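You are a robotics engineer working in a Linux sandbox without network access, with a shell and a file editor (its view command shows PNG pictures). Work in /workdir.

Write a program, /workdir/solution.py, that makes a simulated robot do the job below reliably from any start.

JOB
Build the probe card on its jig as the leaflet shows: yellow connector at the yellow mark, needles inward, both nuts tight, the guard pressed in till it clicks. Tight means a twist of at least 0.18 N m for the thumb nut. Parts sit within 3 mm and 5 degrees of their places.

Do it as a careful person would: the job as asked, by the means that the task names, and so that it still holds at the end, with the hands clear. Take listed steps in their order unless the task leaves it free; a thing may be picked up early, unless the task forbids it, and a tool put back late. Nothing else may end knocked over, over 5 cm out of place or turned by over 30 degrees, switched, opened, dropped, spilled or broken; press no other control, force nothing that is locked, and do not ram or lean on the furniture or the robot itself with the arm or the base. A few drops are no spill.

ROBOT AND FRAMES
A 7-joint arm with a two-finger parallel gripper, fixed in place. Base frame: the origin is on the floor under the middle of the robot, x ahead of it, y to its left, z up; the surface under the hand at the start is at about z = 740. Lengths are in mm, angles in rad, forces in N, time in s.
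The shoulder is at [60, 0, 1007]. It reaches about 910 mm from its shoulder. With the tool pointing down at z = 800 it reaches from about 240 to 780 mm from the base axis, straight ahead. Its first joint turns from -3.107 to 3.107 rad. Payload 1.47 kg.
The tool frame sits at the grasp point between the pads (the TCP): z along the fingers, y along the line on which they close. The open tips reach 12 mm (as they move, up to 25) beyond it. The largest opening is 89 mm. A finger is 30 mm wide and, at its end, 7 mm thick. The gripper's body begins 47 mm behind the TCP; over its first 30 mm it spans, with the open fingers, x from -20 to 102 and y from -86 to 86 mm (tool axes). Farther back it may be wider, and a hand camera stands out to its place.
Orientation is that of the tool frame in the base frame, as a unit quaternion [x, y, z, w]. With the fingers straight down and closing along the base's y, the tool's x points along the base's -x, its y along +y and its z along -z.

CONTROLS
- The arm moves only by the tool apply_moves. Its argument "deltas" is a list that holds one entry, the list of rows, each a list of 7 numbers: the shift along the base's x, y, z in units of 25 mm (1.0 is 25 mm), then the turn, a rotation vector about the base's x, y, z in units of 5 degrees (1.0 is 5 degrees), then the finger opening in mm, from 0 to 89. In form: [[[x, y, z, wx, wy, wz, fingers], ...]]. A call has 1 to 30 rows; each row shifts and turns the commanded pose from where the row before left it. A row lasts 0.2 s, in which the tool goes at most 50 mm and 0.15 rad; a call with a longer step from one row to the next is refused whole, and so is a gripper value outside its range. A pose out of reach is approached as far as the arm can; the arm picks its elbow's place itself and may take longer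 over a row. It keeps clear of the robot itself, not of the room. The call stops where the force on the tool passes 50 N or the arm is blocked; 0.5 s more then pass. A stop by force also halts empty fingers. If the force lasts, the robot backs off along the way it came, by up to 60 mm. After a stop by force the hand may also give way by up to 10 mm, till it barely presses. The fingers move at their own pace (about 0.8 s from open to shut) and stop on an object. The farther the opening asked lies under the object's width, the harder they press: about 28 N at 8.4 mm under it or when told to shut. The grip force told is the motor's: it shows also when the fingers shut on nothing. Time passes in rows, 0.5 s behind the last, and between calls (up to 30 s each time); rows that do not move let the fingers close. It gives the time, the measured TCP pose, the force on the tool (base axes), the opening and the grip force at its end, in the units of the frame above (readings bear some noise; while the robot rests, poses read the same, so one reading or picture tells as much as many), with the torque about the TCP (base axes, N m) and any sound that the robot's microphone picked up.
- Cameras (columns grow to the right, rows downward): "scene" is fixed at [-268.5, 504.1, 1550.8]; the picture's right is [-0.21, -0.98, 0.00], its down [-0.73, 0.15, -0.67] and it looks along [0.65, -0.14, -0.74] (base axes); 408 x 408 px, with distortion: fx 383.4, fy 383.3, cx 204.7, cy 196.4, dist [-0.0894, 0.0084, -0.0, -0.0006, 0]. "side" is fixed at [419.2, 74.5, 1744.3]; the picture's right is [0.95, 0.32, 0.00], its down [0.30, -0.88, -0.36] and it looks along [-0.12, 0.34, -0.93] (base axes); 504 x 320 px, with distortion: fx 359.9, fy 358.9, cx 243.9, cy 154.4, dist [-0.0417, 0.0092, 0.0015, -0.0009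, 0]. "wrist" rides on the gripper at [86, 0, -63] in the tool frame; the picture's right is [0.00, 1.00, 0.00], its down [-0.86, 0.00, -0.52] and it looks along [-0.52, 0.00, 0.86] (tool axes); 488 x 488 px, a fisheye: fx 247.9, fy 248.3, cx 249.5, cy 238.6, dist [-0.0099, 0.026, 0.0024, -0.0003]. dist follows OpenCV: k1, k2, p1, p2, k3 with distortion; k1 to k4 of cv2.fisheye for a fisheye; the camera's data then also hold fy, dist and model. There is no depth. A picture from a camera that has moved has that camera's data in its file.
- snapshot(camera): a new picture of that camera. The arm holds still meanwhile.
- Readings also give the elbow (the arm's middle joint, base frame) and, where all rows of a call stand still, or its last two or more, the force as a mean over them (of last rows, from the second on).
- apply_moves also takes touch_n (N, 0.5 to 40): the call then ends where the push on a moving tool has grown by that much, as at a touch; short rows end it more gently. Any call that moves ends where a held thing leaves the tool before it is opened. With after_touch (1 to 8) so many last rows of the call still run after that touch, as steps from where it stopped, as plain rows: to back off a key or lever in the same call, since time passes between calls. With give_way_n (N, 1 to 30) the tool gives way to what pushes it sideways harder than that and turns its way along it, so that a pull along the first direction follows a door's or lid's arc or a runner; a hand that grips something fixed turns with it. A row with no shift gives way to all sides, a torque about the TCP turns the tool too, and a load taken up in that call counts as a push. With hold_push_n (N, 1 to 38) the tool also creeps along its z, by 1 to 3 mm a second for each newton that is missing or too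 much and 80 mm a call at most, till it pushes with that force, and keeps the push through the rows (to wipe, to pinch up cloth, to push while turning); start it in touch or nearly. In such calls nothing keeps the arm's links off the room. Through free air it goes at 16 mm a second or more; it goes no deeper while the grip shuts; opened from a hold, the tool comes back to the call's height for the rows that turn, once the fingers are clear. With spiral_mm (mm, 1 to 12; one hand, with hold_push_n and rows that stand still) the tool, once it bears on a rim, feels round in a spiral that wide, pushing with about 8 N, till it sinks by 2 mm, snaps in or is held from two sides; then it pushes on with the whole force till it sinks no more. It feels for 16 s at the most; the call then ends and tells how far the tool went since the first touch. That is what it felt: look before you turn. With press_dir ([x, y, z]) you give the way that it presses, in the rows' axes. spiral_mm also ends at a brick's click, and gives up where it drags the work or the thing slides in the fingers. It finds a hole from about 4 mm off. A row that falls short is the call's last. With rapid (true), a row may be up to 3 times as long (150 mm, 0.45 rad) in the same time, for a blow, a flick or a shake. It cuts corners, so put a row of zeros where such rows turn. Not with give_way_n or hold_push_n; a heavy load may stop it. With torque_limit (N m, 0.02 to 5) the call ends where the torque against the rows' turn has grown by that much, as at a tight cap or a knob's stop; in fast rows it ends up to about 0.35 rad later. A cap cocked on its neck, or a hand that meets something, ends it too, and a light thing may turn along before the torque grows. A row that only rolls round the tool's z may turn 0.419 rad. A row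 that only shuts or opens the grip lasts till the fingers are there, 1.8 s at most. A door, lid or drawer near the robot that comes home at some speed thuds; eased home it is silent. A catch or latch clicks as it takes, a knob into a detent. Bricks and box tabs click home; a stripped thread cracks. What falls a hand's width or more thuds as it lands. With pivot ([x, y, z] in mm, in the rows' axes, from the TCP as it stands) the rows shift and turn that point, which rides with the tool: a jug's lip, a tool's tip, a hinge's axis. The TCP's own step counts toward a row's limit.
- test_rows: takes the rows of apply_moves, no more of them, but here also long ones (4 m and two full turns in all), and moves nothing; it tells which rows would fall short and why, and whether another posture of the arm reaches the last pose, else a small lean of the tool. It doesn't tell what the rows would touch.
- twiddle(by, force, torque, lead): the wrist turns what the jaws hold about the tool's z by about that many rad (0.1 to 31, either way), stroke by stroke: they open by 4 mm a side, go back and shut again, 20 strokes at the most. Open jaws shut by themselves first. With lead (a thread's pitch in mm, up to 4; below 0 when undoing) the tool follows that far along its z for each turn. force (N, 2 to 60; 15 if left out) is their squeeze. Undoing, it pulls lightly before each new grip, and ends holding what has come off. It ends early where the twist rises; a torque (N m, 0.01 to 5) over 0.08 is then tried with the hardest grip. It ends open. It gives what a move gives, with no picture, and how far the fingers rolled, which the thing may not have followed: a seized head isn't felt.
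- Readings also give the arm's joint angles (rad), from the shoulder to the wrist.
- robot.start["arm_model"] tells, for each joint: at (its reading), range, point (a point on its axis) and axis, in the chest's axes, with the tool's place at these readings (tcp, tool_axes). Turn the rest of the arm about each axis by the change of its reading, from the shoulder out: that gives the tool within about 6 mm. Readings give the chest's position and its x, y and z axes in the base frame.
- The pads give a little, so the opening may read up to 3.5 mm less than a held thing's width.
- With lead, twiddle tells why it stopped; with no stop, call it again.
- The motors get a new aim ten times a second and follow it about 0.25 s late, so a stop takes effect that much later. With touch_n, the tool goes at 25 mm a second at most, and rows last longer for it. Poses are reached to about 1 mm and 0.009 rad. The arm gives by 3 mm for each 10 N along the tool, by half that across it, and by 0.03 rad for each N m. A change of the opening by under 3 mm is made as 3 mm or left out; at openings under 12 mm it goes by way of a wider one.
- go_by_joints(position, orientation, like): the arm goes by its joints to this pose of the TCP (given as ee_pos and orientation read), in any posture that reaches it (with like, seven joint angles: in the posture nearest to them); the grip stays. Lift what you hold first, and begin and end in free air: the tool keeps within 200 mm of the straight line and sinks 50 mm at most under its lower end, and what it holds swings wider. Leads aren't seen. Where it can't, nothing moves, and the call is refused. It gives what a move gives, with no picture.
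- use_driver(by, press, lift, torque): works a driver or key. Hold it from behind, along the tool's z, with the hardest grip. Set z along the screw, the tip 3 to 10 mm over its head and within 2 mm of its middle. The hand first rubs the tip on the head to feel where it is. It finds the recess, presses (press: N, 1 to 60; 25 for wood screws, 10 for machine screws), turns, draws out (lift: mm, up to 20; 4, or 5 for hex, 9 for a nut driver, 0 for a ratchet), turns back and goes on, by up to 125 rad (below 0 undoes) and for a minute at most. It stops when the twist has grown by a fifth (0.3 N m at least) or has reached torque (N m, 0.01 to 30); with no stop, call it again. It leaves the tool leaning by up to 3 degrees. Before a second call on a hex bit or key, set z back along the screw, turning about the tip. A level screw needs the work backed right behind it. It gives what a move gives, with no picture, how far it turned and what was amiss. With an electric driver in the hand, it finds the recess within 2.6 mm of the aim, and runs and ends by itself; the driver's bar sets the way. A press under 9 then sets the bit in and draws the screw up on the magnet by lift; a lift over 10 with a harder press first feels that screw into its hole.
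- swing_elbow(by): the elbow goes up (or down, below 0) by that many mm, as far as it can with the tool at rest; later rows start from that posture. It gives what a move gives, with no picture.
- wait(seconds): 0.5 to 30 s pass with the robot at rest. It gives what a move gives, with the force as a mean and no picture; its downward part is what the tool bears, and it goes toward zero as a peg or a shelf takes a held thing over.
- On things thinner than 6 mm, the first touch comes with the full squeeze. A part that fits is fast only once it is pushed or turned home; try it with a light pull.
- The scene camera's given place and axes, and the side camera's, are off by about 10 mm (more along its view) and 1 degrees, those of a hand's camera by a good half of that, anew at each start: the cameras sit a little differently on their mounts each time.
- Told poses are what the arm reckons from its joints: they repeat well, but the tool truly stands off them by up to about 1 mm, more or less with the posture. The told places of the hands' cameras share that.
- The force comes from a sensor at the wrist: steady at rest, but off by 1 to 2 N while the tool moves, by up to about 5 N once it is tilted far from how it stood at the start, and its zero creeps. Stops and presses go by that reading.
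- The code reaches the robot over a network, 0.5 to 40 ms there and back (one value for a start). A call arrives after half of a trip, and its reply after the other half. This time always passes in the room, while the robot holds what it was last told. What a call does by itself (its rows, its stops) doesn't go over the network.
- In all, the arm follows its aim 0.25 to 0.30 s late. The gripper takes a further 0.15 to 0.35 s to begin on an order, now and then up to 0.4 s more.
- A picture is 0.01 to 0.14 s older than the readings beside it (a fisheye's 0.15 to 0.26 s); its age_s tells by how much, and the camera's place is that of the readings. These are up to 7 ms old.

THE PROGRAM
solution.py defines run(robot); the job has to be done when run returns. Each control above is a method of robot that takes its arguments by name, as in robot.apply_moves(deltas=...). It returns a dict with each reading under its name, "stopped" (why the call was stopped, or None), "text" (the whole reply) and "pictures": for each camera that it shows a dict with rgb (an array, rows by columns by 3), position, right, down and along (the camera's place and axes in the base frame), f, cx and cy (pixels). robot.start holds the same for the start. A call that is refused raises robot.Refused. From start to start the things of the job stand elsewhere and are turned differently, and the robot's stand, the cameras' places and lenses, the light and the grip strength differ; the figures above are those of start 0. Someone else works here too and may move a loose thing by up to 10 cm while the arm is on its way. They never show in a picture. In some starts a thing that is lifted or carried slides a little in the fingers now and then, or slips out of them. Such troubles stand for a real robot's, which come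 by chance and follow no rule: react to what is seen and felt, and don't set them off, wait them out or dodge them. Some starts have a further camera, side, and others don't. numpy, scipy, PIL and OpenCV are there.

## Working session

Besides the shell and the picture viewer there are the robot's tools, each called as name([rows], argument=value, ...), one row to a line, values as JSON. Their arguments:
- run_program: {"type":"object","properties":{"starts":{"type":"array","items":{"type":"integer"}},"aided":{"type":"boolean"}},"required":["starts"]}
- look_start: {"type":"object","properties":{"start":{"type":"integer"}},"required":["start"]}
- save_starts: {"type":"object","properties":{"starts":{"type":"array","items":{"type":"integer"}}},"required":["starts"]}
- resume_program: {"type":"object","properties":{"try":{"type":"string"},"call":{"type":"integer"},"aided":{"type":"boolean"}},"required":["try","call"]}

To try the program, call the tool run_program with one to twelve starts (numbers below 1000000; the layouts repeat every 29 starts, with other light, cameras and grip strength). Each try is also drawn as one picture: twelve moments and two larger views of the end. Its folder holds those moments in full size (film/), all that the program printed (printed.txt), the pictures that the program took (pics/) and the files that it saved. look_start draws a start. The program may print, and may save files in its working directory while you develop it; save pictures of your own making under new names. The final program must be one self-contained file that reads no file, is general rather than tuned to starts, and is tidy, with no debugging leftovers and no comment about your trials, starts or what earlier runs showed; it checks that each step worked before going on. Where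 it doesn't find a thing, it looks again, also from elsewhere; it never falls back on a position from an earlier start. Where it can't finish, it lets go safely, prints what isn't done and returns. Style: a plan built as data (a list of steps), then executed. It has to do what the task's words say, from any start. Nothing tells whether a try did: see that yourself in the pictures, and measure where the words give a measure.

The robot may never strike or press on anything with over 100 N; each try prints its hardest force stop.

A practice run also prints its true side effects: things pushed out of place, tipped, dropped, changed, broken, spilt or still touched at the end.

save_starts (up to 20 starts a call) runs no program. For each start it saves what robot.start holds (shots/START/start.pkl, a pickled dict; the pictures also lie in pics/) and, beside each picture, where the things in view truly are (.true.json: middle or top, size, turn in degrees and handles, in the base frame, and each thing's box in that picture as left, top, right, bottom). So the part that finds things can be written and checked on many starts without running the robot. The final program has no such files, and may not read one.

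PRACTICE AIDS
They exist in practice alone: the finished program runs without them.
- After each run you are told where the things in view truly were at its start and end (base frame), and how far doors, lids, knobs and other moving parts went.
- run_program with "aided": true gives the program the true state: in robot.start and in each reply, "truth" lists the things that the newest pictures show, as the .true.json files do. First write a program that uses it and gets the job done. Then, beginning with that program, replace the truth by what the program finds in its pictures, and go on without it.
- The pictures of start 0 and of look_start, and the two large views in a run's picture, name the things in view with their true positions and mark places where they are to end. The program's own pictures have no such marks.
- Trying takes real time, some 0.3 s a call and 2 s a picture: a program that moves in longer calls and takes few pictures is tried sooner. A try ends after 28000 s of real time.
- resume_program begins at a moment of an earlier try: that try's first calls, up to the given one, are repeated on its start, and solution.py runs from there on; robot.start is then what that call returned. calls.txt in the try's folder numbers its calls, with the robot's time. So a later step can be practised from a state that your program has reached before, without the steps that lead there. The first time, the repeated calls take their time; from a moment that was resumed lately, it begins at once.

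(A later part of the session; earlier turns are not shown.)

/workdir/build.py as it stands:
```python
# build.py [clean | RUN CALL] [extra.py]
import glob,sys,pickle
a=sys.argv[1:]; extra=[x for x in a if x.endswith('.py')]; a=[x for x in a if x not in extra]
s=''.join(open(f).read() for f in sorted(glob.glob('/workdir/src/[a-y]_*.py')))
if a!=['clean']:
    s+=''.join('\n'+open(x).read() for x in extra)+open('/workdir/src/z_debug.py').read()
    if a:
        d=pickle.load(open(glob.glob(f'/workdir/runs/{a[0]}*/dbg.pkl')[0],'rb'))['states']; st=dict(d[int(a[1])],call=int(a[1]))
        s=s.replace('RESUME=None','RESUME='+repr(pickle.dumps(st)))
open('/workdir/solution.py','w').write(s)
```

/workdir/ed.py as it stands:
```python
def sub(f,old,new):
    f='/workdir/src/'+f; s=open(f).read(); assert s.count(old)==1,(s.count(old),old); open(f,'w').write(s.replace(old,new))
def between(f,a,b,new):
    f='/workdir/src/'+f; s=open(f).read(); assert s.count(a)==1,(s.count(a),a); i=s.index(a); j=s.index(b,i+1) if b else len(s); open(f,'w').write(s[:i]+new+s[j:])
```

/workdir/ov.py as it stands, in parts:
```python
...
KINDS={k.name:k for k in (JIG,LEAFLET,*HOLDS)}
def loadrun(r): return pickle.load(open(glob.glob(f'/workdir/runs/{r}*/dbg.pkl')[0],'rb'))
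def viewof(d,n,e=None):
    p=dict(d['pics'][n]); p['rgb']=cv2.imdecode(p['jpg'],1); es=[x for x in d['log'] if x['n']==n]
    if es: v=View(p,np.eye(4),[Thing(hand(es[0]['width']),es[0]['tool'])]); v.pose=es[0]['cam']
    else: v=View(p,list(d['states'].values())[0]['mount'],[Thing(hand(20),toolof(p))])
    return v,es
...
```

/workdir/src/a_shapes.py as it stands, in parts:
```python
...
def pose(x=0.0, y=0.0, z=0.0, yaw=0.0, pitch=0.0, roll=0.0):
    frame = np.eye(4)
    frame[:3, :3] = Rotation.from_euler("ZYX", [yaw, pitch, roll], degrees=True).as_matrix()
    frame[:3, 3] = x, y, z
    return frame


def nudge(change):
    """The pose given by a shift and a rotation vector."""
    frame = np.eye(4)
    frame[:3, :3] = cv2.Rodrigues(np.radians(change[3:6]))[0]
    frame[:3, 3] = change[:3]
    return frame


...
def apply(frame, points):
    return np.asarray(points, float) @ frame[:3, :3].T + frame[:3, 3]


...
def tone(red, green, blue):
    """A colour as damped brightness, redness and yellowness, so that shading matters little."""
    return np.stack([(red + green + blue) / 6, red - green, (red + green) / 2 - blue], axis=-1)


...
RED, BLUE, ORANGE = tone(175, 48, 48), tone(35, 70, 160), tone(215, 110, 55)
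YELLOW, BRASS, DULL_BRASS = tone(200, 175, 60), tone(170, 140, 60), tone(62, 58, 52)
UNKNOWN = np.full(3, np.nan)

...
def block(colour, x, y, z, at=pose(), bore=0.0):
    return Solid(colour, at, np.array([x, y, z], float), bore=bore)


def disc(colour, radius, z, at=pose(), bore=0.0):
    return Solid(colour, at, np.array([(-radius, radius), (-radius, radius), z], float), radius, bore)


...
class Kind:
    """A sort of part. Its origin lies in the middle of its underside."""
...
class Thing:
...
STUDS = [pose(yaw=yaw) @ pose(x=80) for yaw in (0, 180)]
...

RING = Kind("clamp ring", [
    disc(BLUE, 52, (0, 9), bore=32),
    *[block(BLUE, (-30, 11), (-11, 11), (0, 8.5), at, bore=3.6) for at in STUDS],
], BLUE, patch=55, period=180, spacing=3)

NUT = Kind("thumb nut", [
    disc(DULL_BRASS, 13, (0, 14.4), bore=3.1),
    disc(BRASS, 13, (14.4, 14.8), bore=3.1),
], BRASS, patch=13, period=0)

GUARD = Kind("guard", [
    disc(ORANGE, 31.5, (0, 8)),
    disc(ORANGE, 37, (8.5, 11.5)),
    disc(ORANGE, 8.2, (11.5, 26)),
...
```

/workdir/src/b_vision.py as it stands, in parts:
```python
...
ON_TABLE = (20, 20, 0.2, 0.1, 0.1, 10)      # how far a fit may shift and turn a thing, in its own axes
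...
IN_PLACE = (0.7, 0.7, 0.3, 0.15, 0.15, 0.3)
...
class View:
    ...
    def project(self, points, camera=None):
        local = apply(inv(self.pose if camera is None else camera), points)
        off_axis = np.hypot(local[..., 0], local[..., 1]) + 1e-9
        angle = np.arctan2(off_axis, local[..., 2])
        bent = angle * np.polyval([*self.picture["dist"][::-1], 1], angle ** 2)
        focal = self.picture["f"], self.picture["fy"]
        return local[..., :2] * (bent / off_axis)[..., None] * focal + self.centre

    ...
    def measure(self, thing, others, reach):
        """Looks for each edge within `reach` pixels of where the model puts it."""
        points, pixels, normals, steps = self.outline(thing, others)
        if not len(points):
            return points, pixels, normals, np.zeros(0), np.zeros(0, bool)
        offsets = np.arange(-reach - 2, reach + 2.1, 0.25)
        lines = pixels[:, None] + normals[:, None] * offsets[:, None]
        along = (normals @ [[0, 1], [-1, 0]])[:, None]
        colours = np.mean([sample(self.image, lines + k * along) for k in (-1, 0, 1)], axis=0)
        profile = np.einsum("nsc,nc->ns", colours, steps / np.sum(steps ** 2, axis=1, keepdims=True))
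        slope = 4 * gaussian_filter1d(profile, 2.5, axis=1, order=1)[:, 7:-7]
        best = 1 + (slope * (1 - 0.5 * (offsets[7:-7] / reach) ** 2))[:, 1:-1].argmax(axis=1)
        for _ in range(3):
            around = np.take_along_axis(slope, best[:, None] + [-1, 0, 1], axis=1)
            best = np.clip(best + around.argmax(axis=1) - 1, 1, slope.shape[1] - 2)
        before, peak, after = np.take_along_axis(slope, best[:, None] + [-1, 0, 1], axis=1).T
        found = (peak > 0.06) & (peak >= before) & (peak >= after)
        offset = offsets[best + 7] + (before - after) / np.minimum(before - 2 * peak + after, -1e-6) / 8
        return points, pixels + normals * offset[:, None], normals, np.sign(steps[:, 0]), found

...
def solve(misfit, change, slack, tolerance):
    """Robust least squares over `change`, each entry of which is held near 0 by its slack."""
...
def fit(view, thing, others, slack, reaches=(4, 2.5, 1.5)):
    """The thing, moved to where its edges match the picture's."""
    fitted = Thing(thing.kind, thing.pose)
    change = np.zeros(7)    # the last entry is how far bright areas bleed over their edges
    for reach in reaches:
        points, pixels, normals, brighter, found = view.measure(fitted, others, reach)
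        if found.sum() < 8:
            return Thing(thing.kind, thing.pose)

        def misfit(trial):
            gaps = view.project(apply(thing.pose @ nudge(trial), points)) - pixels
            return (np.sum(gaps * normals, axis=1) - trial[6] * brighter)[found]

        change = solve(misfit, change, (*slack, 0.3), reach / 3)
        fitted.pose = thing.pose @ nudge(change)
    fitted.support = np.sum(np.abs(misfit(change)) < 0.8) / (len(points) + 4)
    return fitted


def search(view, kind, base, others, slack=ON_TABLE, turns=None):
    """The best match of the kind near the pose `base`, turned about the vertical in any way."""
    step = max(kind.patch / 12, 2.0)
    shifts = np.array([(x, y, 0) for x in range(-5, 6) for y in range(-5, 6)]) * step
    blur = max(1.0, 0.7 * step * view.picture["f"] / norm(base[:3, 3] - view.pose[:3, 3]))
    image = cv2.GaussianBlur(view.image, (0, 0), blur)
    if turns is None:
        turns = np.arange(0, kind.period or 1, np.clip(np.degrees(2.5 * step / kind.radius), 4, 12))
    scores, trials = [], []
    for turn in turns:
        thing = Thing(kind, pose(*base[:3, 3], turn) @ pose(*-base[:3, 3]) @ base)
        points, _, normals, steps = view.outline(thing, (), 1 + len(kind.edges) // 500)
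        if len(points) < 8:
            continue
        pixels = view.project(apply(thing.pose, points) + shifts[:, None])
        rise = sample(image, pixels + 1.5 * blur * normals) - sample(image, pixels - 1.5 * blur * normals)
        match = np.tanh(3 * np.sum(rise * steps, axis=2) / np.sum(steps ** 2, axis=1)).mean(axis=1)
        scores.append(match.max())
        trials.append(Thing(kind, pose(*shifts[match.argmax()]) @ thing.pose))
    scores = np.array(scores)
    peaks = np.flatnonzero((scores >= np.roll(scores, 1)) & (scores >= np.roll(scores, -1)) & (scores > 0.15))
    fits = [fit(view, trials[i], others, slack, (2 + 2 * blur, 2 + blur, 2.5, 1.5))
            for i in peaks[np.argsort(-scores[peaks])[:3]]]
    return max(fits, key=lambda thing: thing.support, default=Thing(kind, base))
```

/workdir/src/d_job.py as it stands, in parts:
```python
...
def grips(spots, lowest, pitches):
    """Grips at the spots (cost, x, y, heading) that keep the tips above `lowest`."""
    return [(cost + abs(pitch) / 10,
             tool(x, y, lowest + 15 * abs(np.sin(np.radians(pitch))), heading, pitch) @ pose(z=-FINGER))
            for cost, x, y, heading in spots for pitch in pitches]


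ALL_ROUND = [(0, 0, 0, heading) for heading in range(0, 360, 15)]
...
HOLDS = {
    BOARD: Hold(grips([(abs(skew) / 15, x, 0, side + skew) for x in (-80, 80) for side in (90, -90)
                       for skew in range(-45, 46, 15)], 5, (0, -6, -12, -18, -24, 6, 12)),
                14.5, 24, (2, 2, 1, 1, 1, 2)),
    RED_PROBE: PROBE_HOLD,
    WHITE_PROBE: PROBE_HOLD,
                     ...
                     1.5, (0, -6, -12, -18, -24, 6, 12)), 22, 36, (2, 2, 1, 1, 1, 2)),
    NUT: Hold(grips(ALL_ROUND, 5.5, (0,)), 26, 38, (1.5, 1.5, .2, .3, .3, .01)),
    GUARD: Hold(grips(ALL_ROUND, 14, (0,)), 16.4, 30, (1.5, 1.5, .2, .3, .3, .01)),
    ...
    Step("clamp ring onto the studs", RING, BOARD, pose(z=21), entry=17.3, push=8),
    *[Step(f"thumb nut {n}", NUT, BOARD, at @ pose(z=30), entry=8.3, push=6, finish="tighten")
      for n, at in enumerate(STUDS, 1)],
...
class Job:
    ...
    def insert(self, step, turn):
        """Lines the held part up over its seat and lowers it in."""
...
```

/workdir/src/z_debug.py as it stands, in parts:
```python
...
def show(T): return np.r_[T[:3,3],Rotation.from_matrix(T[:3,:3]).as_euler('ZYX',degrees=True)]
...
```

View /workdir/tmp/a.png

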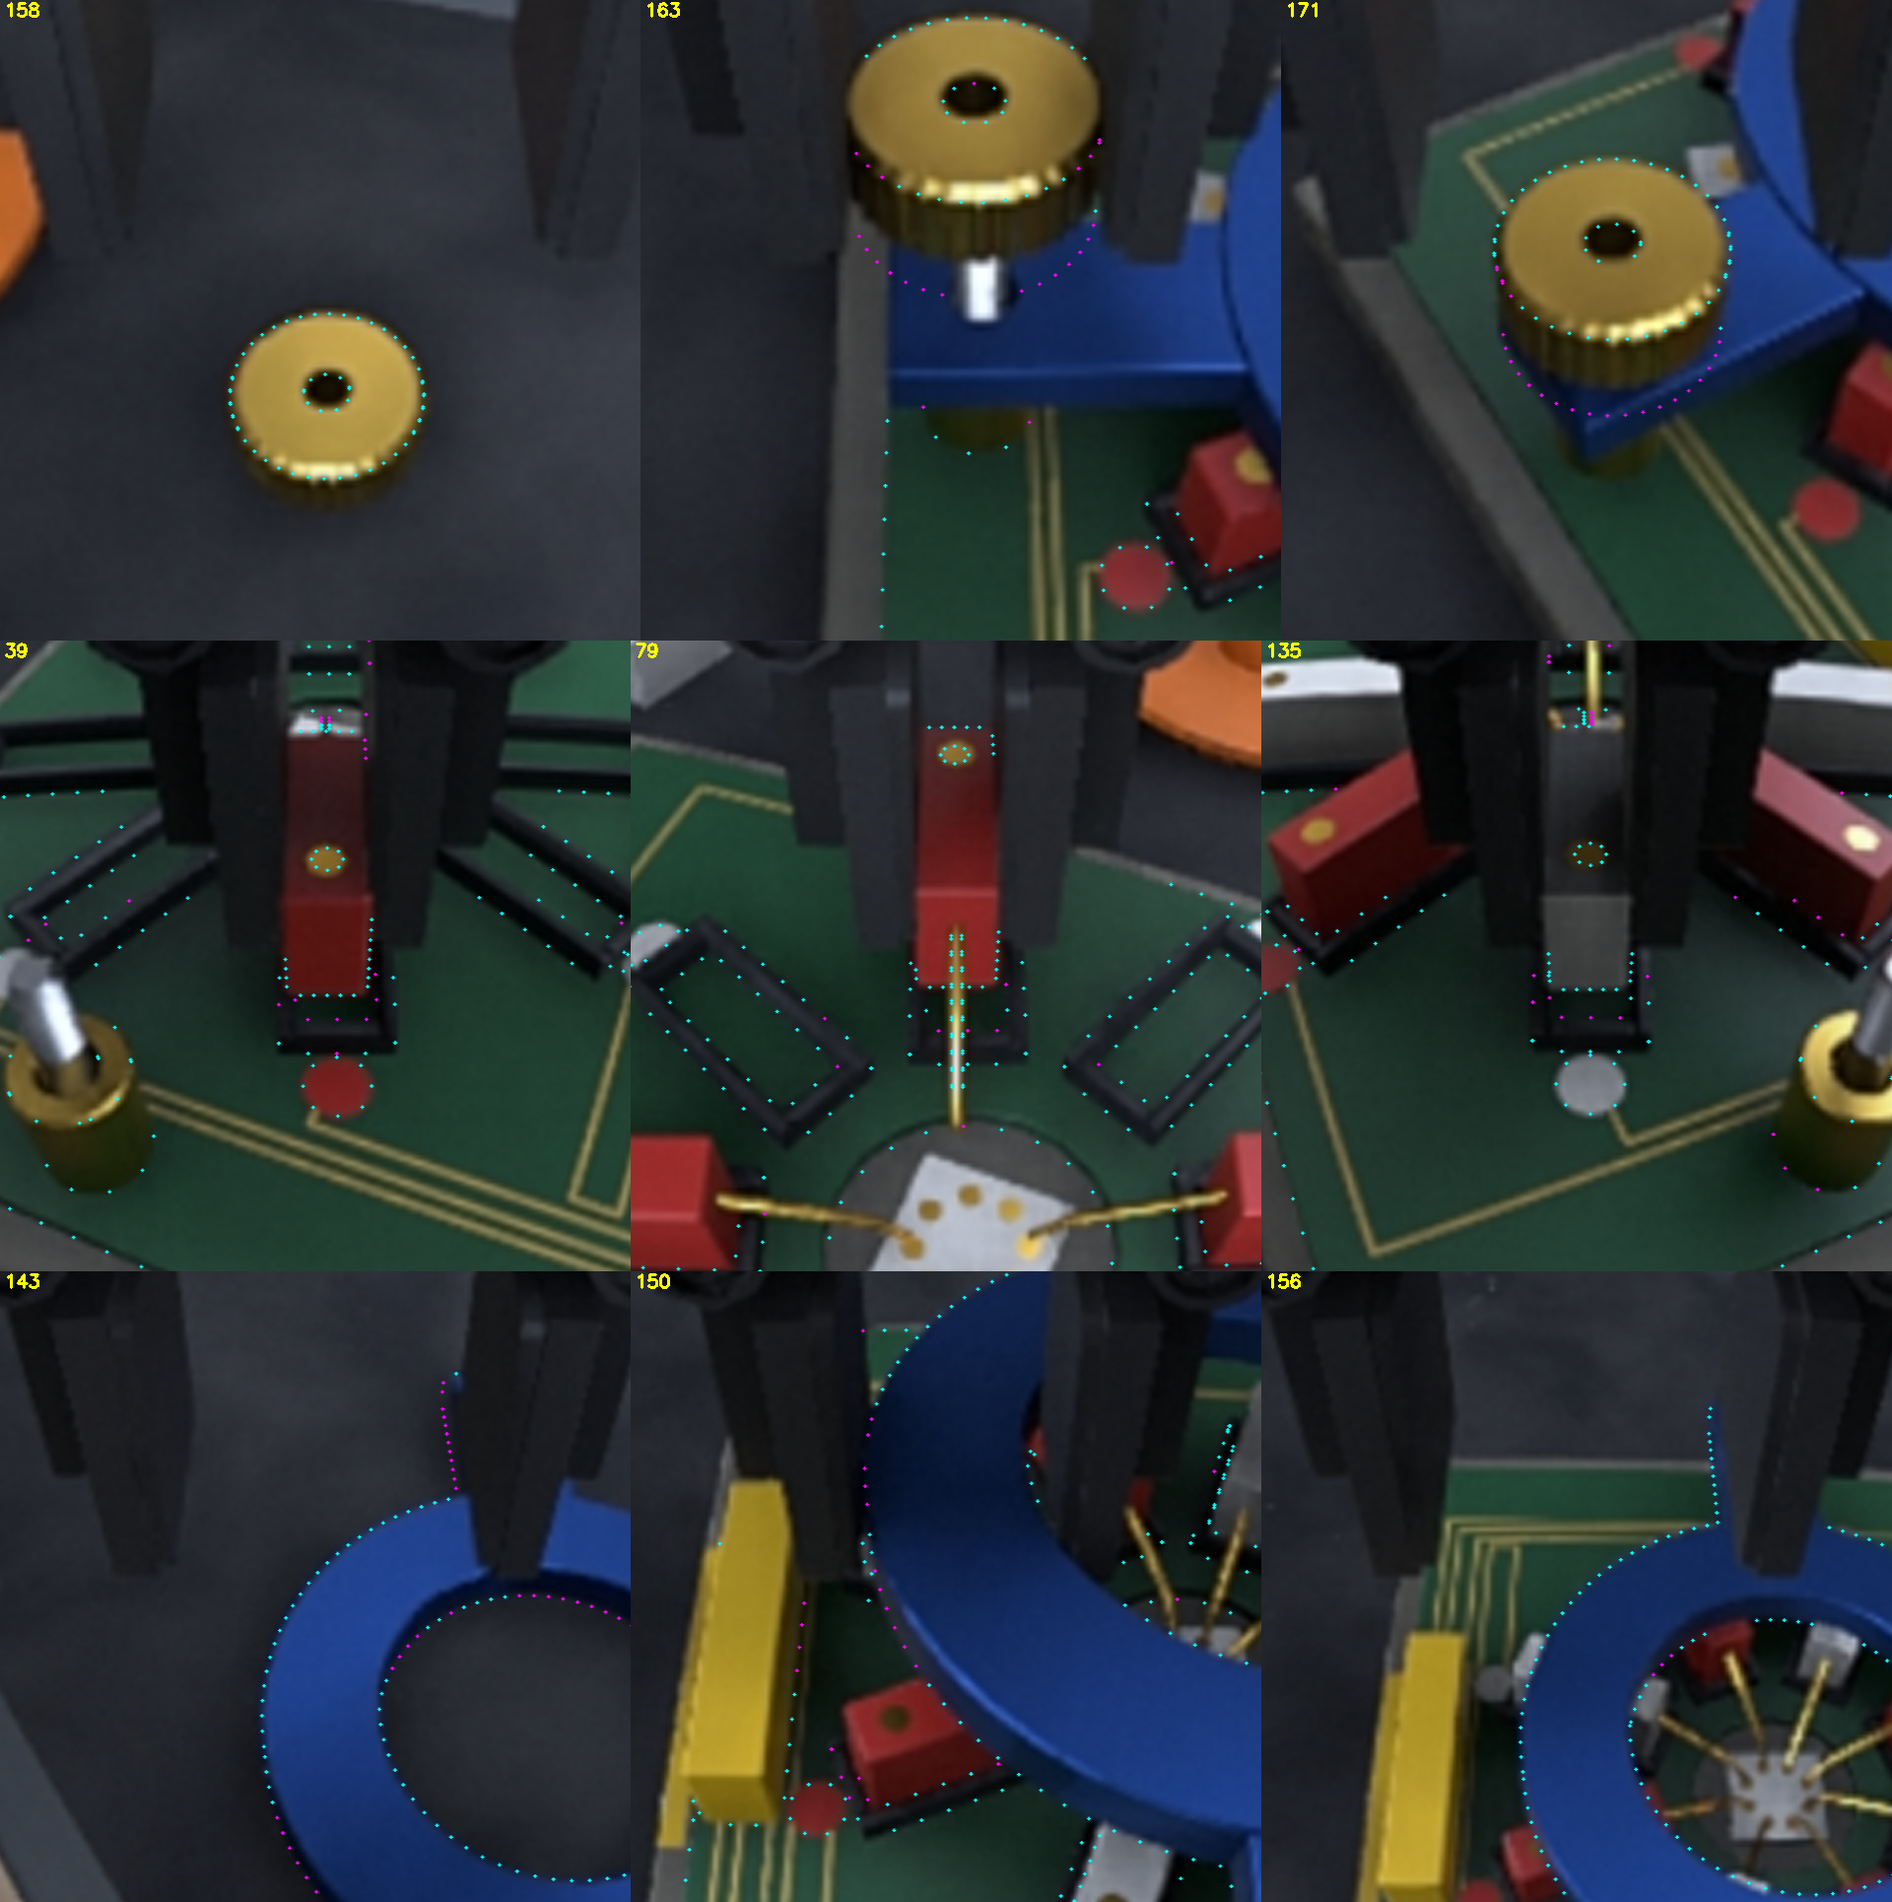

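```bash
cd /workdir; python3 - <<'EOF'
from ed import *
between('a_shapes.py','RING = Kind(','GUARD = Kind(','''RING = Kind("clamp ring", [
    *[disc(colour, 52, z, bore=32) for colour, z in ((DULL_BLUE, (0, 8.4)), (BLUE, (8.4, 8.8)))],
    *[block(colour, (-30, 11), (-11, 11), z, at, bore=3.6) for at in STUDS
      for colour, z in ((DULL_BLUE, (0, 7.8)), (BLUE, (7.8, 8.2)))],
], BLUE, patch=55, period=180, spacing=3)

NUT = Kind("thumb nut", [
    disc(DULL_BRASS, 6.5, (0, 6), bore=3.1),
    disc(DULL_BRASS, 12.8, (6, 14.4), bore=3.1),
    disc(BRASS, 12.8, (14.4, 14.8), bore=3.1),
], BRASS, patch=13, period=0)

''')
sub('a_shapes.py','''YELLOW, BRASS, DULL_BRASS = tone(200, 175, 60), tone(170, 140, 60), tone(62, 58, 52)
UNKNOWN = np.full(3, np.nan)''','''YELLOW, BRASS, DULL_BRASS = tone(200, 175, 60), tone(170, 140, 60), tone(62, 56, 46)
DULL_BLUE, UNKNOWN = tone(24, 42, 90), np.full(3, np.nan)''')
sub('b_vision.py','return points, pixels, normals, np.zeros(0), np.zeros(0, bool)','return points, pixels, normals, steps, np.zeros(0, bool)')
sub('b_vision.py','normals, np.sign(steps[:, 0]), found','normals, steps, found')
between('b_vision.py','        points, pixels, normals, brighter, found','def search','''        points, pixels, normals, steps, found = view.measure(fitted, others, reach)
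        if found.sum() < 8:
            return Thing(thing.kind, thing.pose)

        def misfit(trial):
            gaps = view.project(apply(thing.pose @ nudge(trial), points)) - pixels
            return (np.sum(gaps * normals, axis=1) - trial[6] * np.sign(steps[:, 0]))[found]

        change = solve(misfit, change, (*slack, 0.3), reach / 3)
        fitted.pose = thing.pose @ nudge(change)
    weights = np.minimum(1, norm(steps, axis=1) / 60)
    fitted.support = weights[found] @ (np.abs(misfit(change)) < 0.9) / (weights.sum() + 3)
    return fitted


''')
sub('d_job.py','grips(ALL_ROUND, 5.5, (0,)), 26','grips(ALL_ROUND, 5.5, (0,)), 25.5')
sub('d_job.py','at @ pose(z=30), entry=8.3','at @ pose(z=29.2), entry=9.1')
EOF
cat > refit.py <<'EOF'
# refit.py RUN [kind]  : repeats the logged fits with the present models
from ov import *
d=loadrun(sys.argv[1])
for e in d['log']:
    if len(sys.argv)>2 and not any(k in e['kind'] for k in sys.argv[2:]): continue
    v,_=viewof(d,e['n']); k=KINDS[e['kind']]; oth=[Thing(KINDS[n],p) for n,p in e['others']]
    t=fit(v,Thing(k,e['after']),oth,ON_TABLE if e['how']=='search' else HOLDS[k].slack if k in HOLDS else IN_PLACE)
    print(e['n'],e['how'],k.name,round(e['support'],2),'->',round(t.support,2),show(inv(e['after'])@t.pose))
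EOF
python3 refit.py 011 ring nut; python3 refit.py 014 nut; python3 build.py 011 156; python3 - <<'EOF'
import pickle,sys
sys.path.insert(0,'/workdir')
from ov import *
d=loadrun('014'); st=d['states'][156]; st=dict(st); st['step']+=1
e=d['log'][-1]; st['fixed']=st['fixed']+[('thumb nut',e['after'],1)]; st['loose']=[l for l in st['loose'] if not(l[0]=='thumb nut' and l[1][0,3]<300)]
st['aim']=e['tool']; st['opening']=38; d['states'][171]=st; pickle.dump(d,open(glob.glob('/workdir/runs/014*/dbg.pkl')[0],'wb'))
EOF
python3 build.py 014 171
```

```text
143 search clamp ring 0.6 -> 0.81 [-0.    0.03  0.05 -1.3   0.04 -0.01]
150 fit clamp ring 0.78 -> 0.85 [ 0.09 -0.16  0.17 -0.08 -0.34  0.13]
156 fit clamp ring 0.78 -> 0.87 [ 0.05 -0.15 -0.14  0.26  0.15  0.74]
158 search thumb nut 0.84 -> 0.88 [ 0.04  0.12 -0.   -1.74  0.   -0.  ]
163 fit thumb nut 0.41 -> 0.62 [ 0.04  0.28  0.05 -0.    0.05 -0.05]
158 search thumb nut 0.9 -> 0.9 [ 0.06  0.08 -0.   -0.79  0.   -0.  ]
163 fit thumb nut 0.42 -> 0.68 [ 0.13  0.19  0.06 -0.    0.03 -0.06]
171 fit thumb nut 0.49 -> 0.82 [ 0.22  0.2   0.   -0.    0.02 -0.04]
```

resume_program(try="014_start0", call=171)

```text
start 0: the program crashed; ended at 659 s after 41 calls; force stops 0; side effects: none; picture: runs/015_start0/film.png
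truly, at the start (base frame, mm): probe board middle [244.0, 630.0, 751.0], turned 54.0 degrees; red probe middle [186.0, 457.0, 749.0], turned 35.0 degrees; white probe middle [416.0, 307.0, 749.0], turned -152.0 degrees; red probe middle [191.0, 393.0, 749.0], turned 49.0 degrees; white probe middle [430.0, 145.0, 749.0], turned 131.0 degrees; red probe middle [154.0, 513.0, 749.0], turned 33.0 degrees; white probe middle [419.0, 240.0, 749.0], turned 8.0 degrees; red probe middle [110.0, 547.0, 749.0], turned 48.0 degrees; white probe middle [502.0, 185.0, 749.0], turned -11.0 degrees; clamp ring middle [603.0, 313.0, 744.0], turned -169.0 degrees; thumb nut middle [239.0, 436.0, 747.0], turned 79.0 degrees; thumb nut middle [326.0, 275.0, 747.0], turned 169.0 degrees; needle guard middle [290.0, 359.0, 753.0], turned 116.0 degrees
truly, at the end (base frame, mm): probe board middle [408.0, 465.0, 765.0], turned -45.0 degrees; red probe middle [415.0, 489.0, 766.0], turned 67.0 degrees; white probe middle [391.0, 489.0, 766.0], turned 112.0 degrees; red probe middle [433.0, 447.0, 766.0], turned -23.0 degrees; white probe middle [374.0, 448.0, 766.0], turned -158.0 degrees; white probe middle [433.0, 472.0, 766.0], turned 22.0 degrees; red probe middle [374.0, 472.0, 766.0], turned 157.0 degrees; clamp ring middle [403.0, 460.0, 780.0], turned -45.0 degrees; thumb nut middle [460.0, 403.0, 790.0], turned 30.0 degrees; thumb nut middle [346.0, 516.0, 790.0], turned 148.0 degrees; needle guard middle [403.0, 460.0, 790.0], turned 100.0 degrees; probe card leaflet middle [588.0, 676.0, 873.0], turned -39.0 degrees; paste pot middle [120.0, 728.0, 758.0], turned -45.0 degrees; vacuum nest middle [155.0, 827.0, 746.0], turned -45.0 degrees
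8726406581737365  axes: [[1.0, 0.0, 0.0004], [0.0, 1.0, 0.0004], [-0.0004, -0.0004, 1.0]]
  #205 apply3  p[401.2, 461.1, 816.5] w17.6 F[-5.2, -5.8, 20.9] q3,7 0.332,0.304  
1.7726406581737137  axes: [[1.0, 0.0, 0.0004], [0.0, 1.0, 0.0005], [-0.0004, -0.0005, 1.0]]
  #206 apply3  p[401.7, 461.5, 815.0] w17.6 F[-4.9, -5.5, 21.4] q3,7 0.332,0.304  
0.27264065817371375  axes: [[1.0, 0.0, 0.0004], [0.0, 1.0, 0.0005], [-0.0004, -0.0005, 1.0]]
  #207 apply3  p[401.8, 461.5, 814.3] w17.6 F[-3.7, -4.2, 21.7] q3,7 0.33,0.305  
-0.42735934182633173  axes: [[1.0, 0.0, 0.0004], [0.0, 1.0, 0.0004], [-0.0004, -0.0004, 1.0]]
  #208 apply3  p[402.1, 461.7, 813.5] w17.6 F[-3.7, -4.2, 21.9] q3,7 0.33,0.307  
-1.2273593418262863  axes: [[1.0, 0.0, 0.0004], [0.0, 1.0, 0.0004], [-0.0004, -0.0004, 1.0]]
  #209 apply3  p[402.1, 462.0, 812.8] w18.1 F[-4.1, -4.9, 23.4] q3,7 0.33,0.307  
-1.9273593418263317  axes: [[1.0, 0.0, 0.0004], [0.0, 1.0, 0.0005], [-0.0004, -0.0005, 1.0]]
  #210 apply3  p[402.1, 462.0, 812.7] w18.1 F[-5.5, -6.7, 26.7] q3,7 0.33,0.305  
-2.027359341826241  axes: [[1.0, 0.0, 0.0005], [0.0, 1.0, 0.0006], [-0.0005, -0.0006, 1.0]]
  #211 apply2  p[402.1, 461.9, 812.6] w29.7 F[0.0, 0.3, 0.3] q3,7 0.33,0.305  
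  #212 apply5  p[400.7, 460.2, 819.8] w29.7 F[-0.1, 0.4, 0.1] q3,7 0.333,0.304  
END calls 212 pics 5 real 255s
Traceback (most recent call last):
  File "solution.py", line 929, in run
    try: _run(Spy(robot))
         ~~~~^^^^^^^^^^^^
  File "solution.py", line 855, in run
    job.do(step)
    ~~~~~~^^^^^^
  File "solution.py", line 928, in <lambda>
    Job.do=lambda s,step: None if PLAN.index(step)<st['step'] else _dd(s,step)
                                                                   ~~~^^^^^^^^
  File "solution.py", line 915, in _d
    return _do(s,step)
  File "solution.py", line 842, in do
    self.check(step, turn)
    ~~~~~~~~~~^^^^^^^^^^^^
  File "solution.py", line 830, in check
    self.arm.travel(at_least(self.arm.aim, TRAVEL + (40 if step.kind.radius > 60 else 0)))
    ~~~~~~~~~~~~~~~^^^^^^^^^^^^^^^^^^^^^^^^^^^^^^^^^^^^^^^^^^^^^^^^^^^^^^^^^^^^^^^^^^^^^^^
  File "solution.py", line 518, in travel
    raise Setback(f"the arm was stopped on its way ({stopped})")
<run_path>.Setback: the arm was stopped on its way (it fell short)
```

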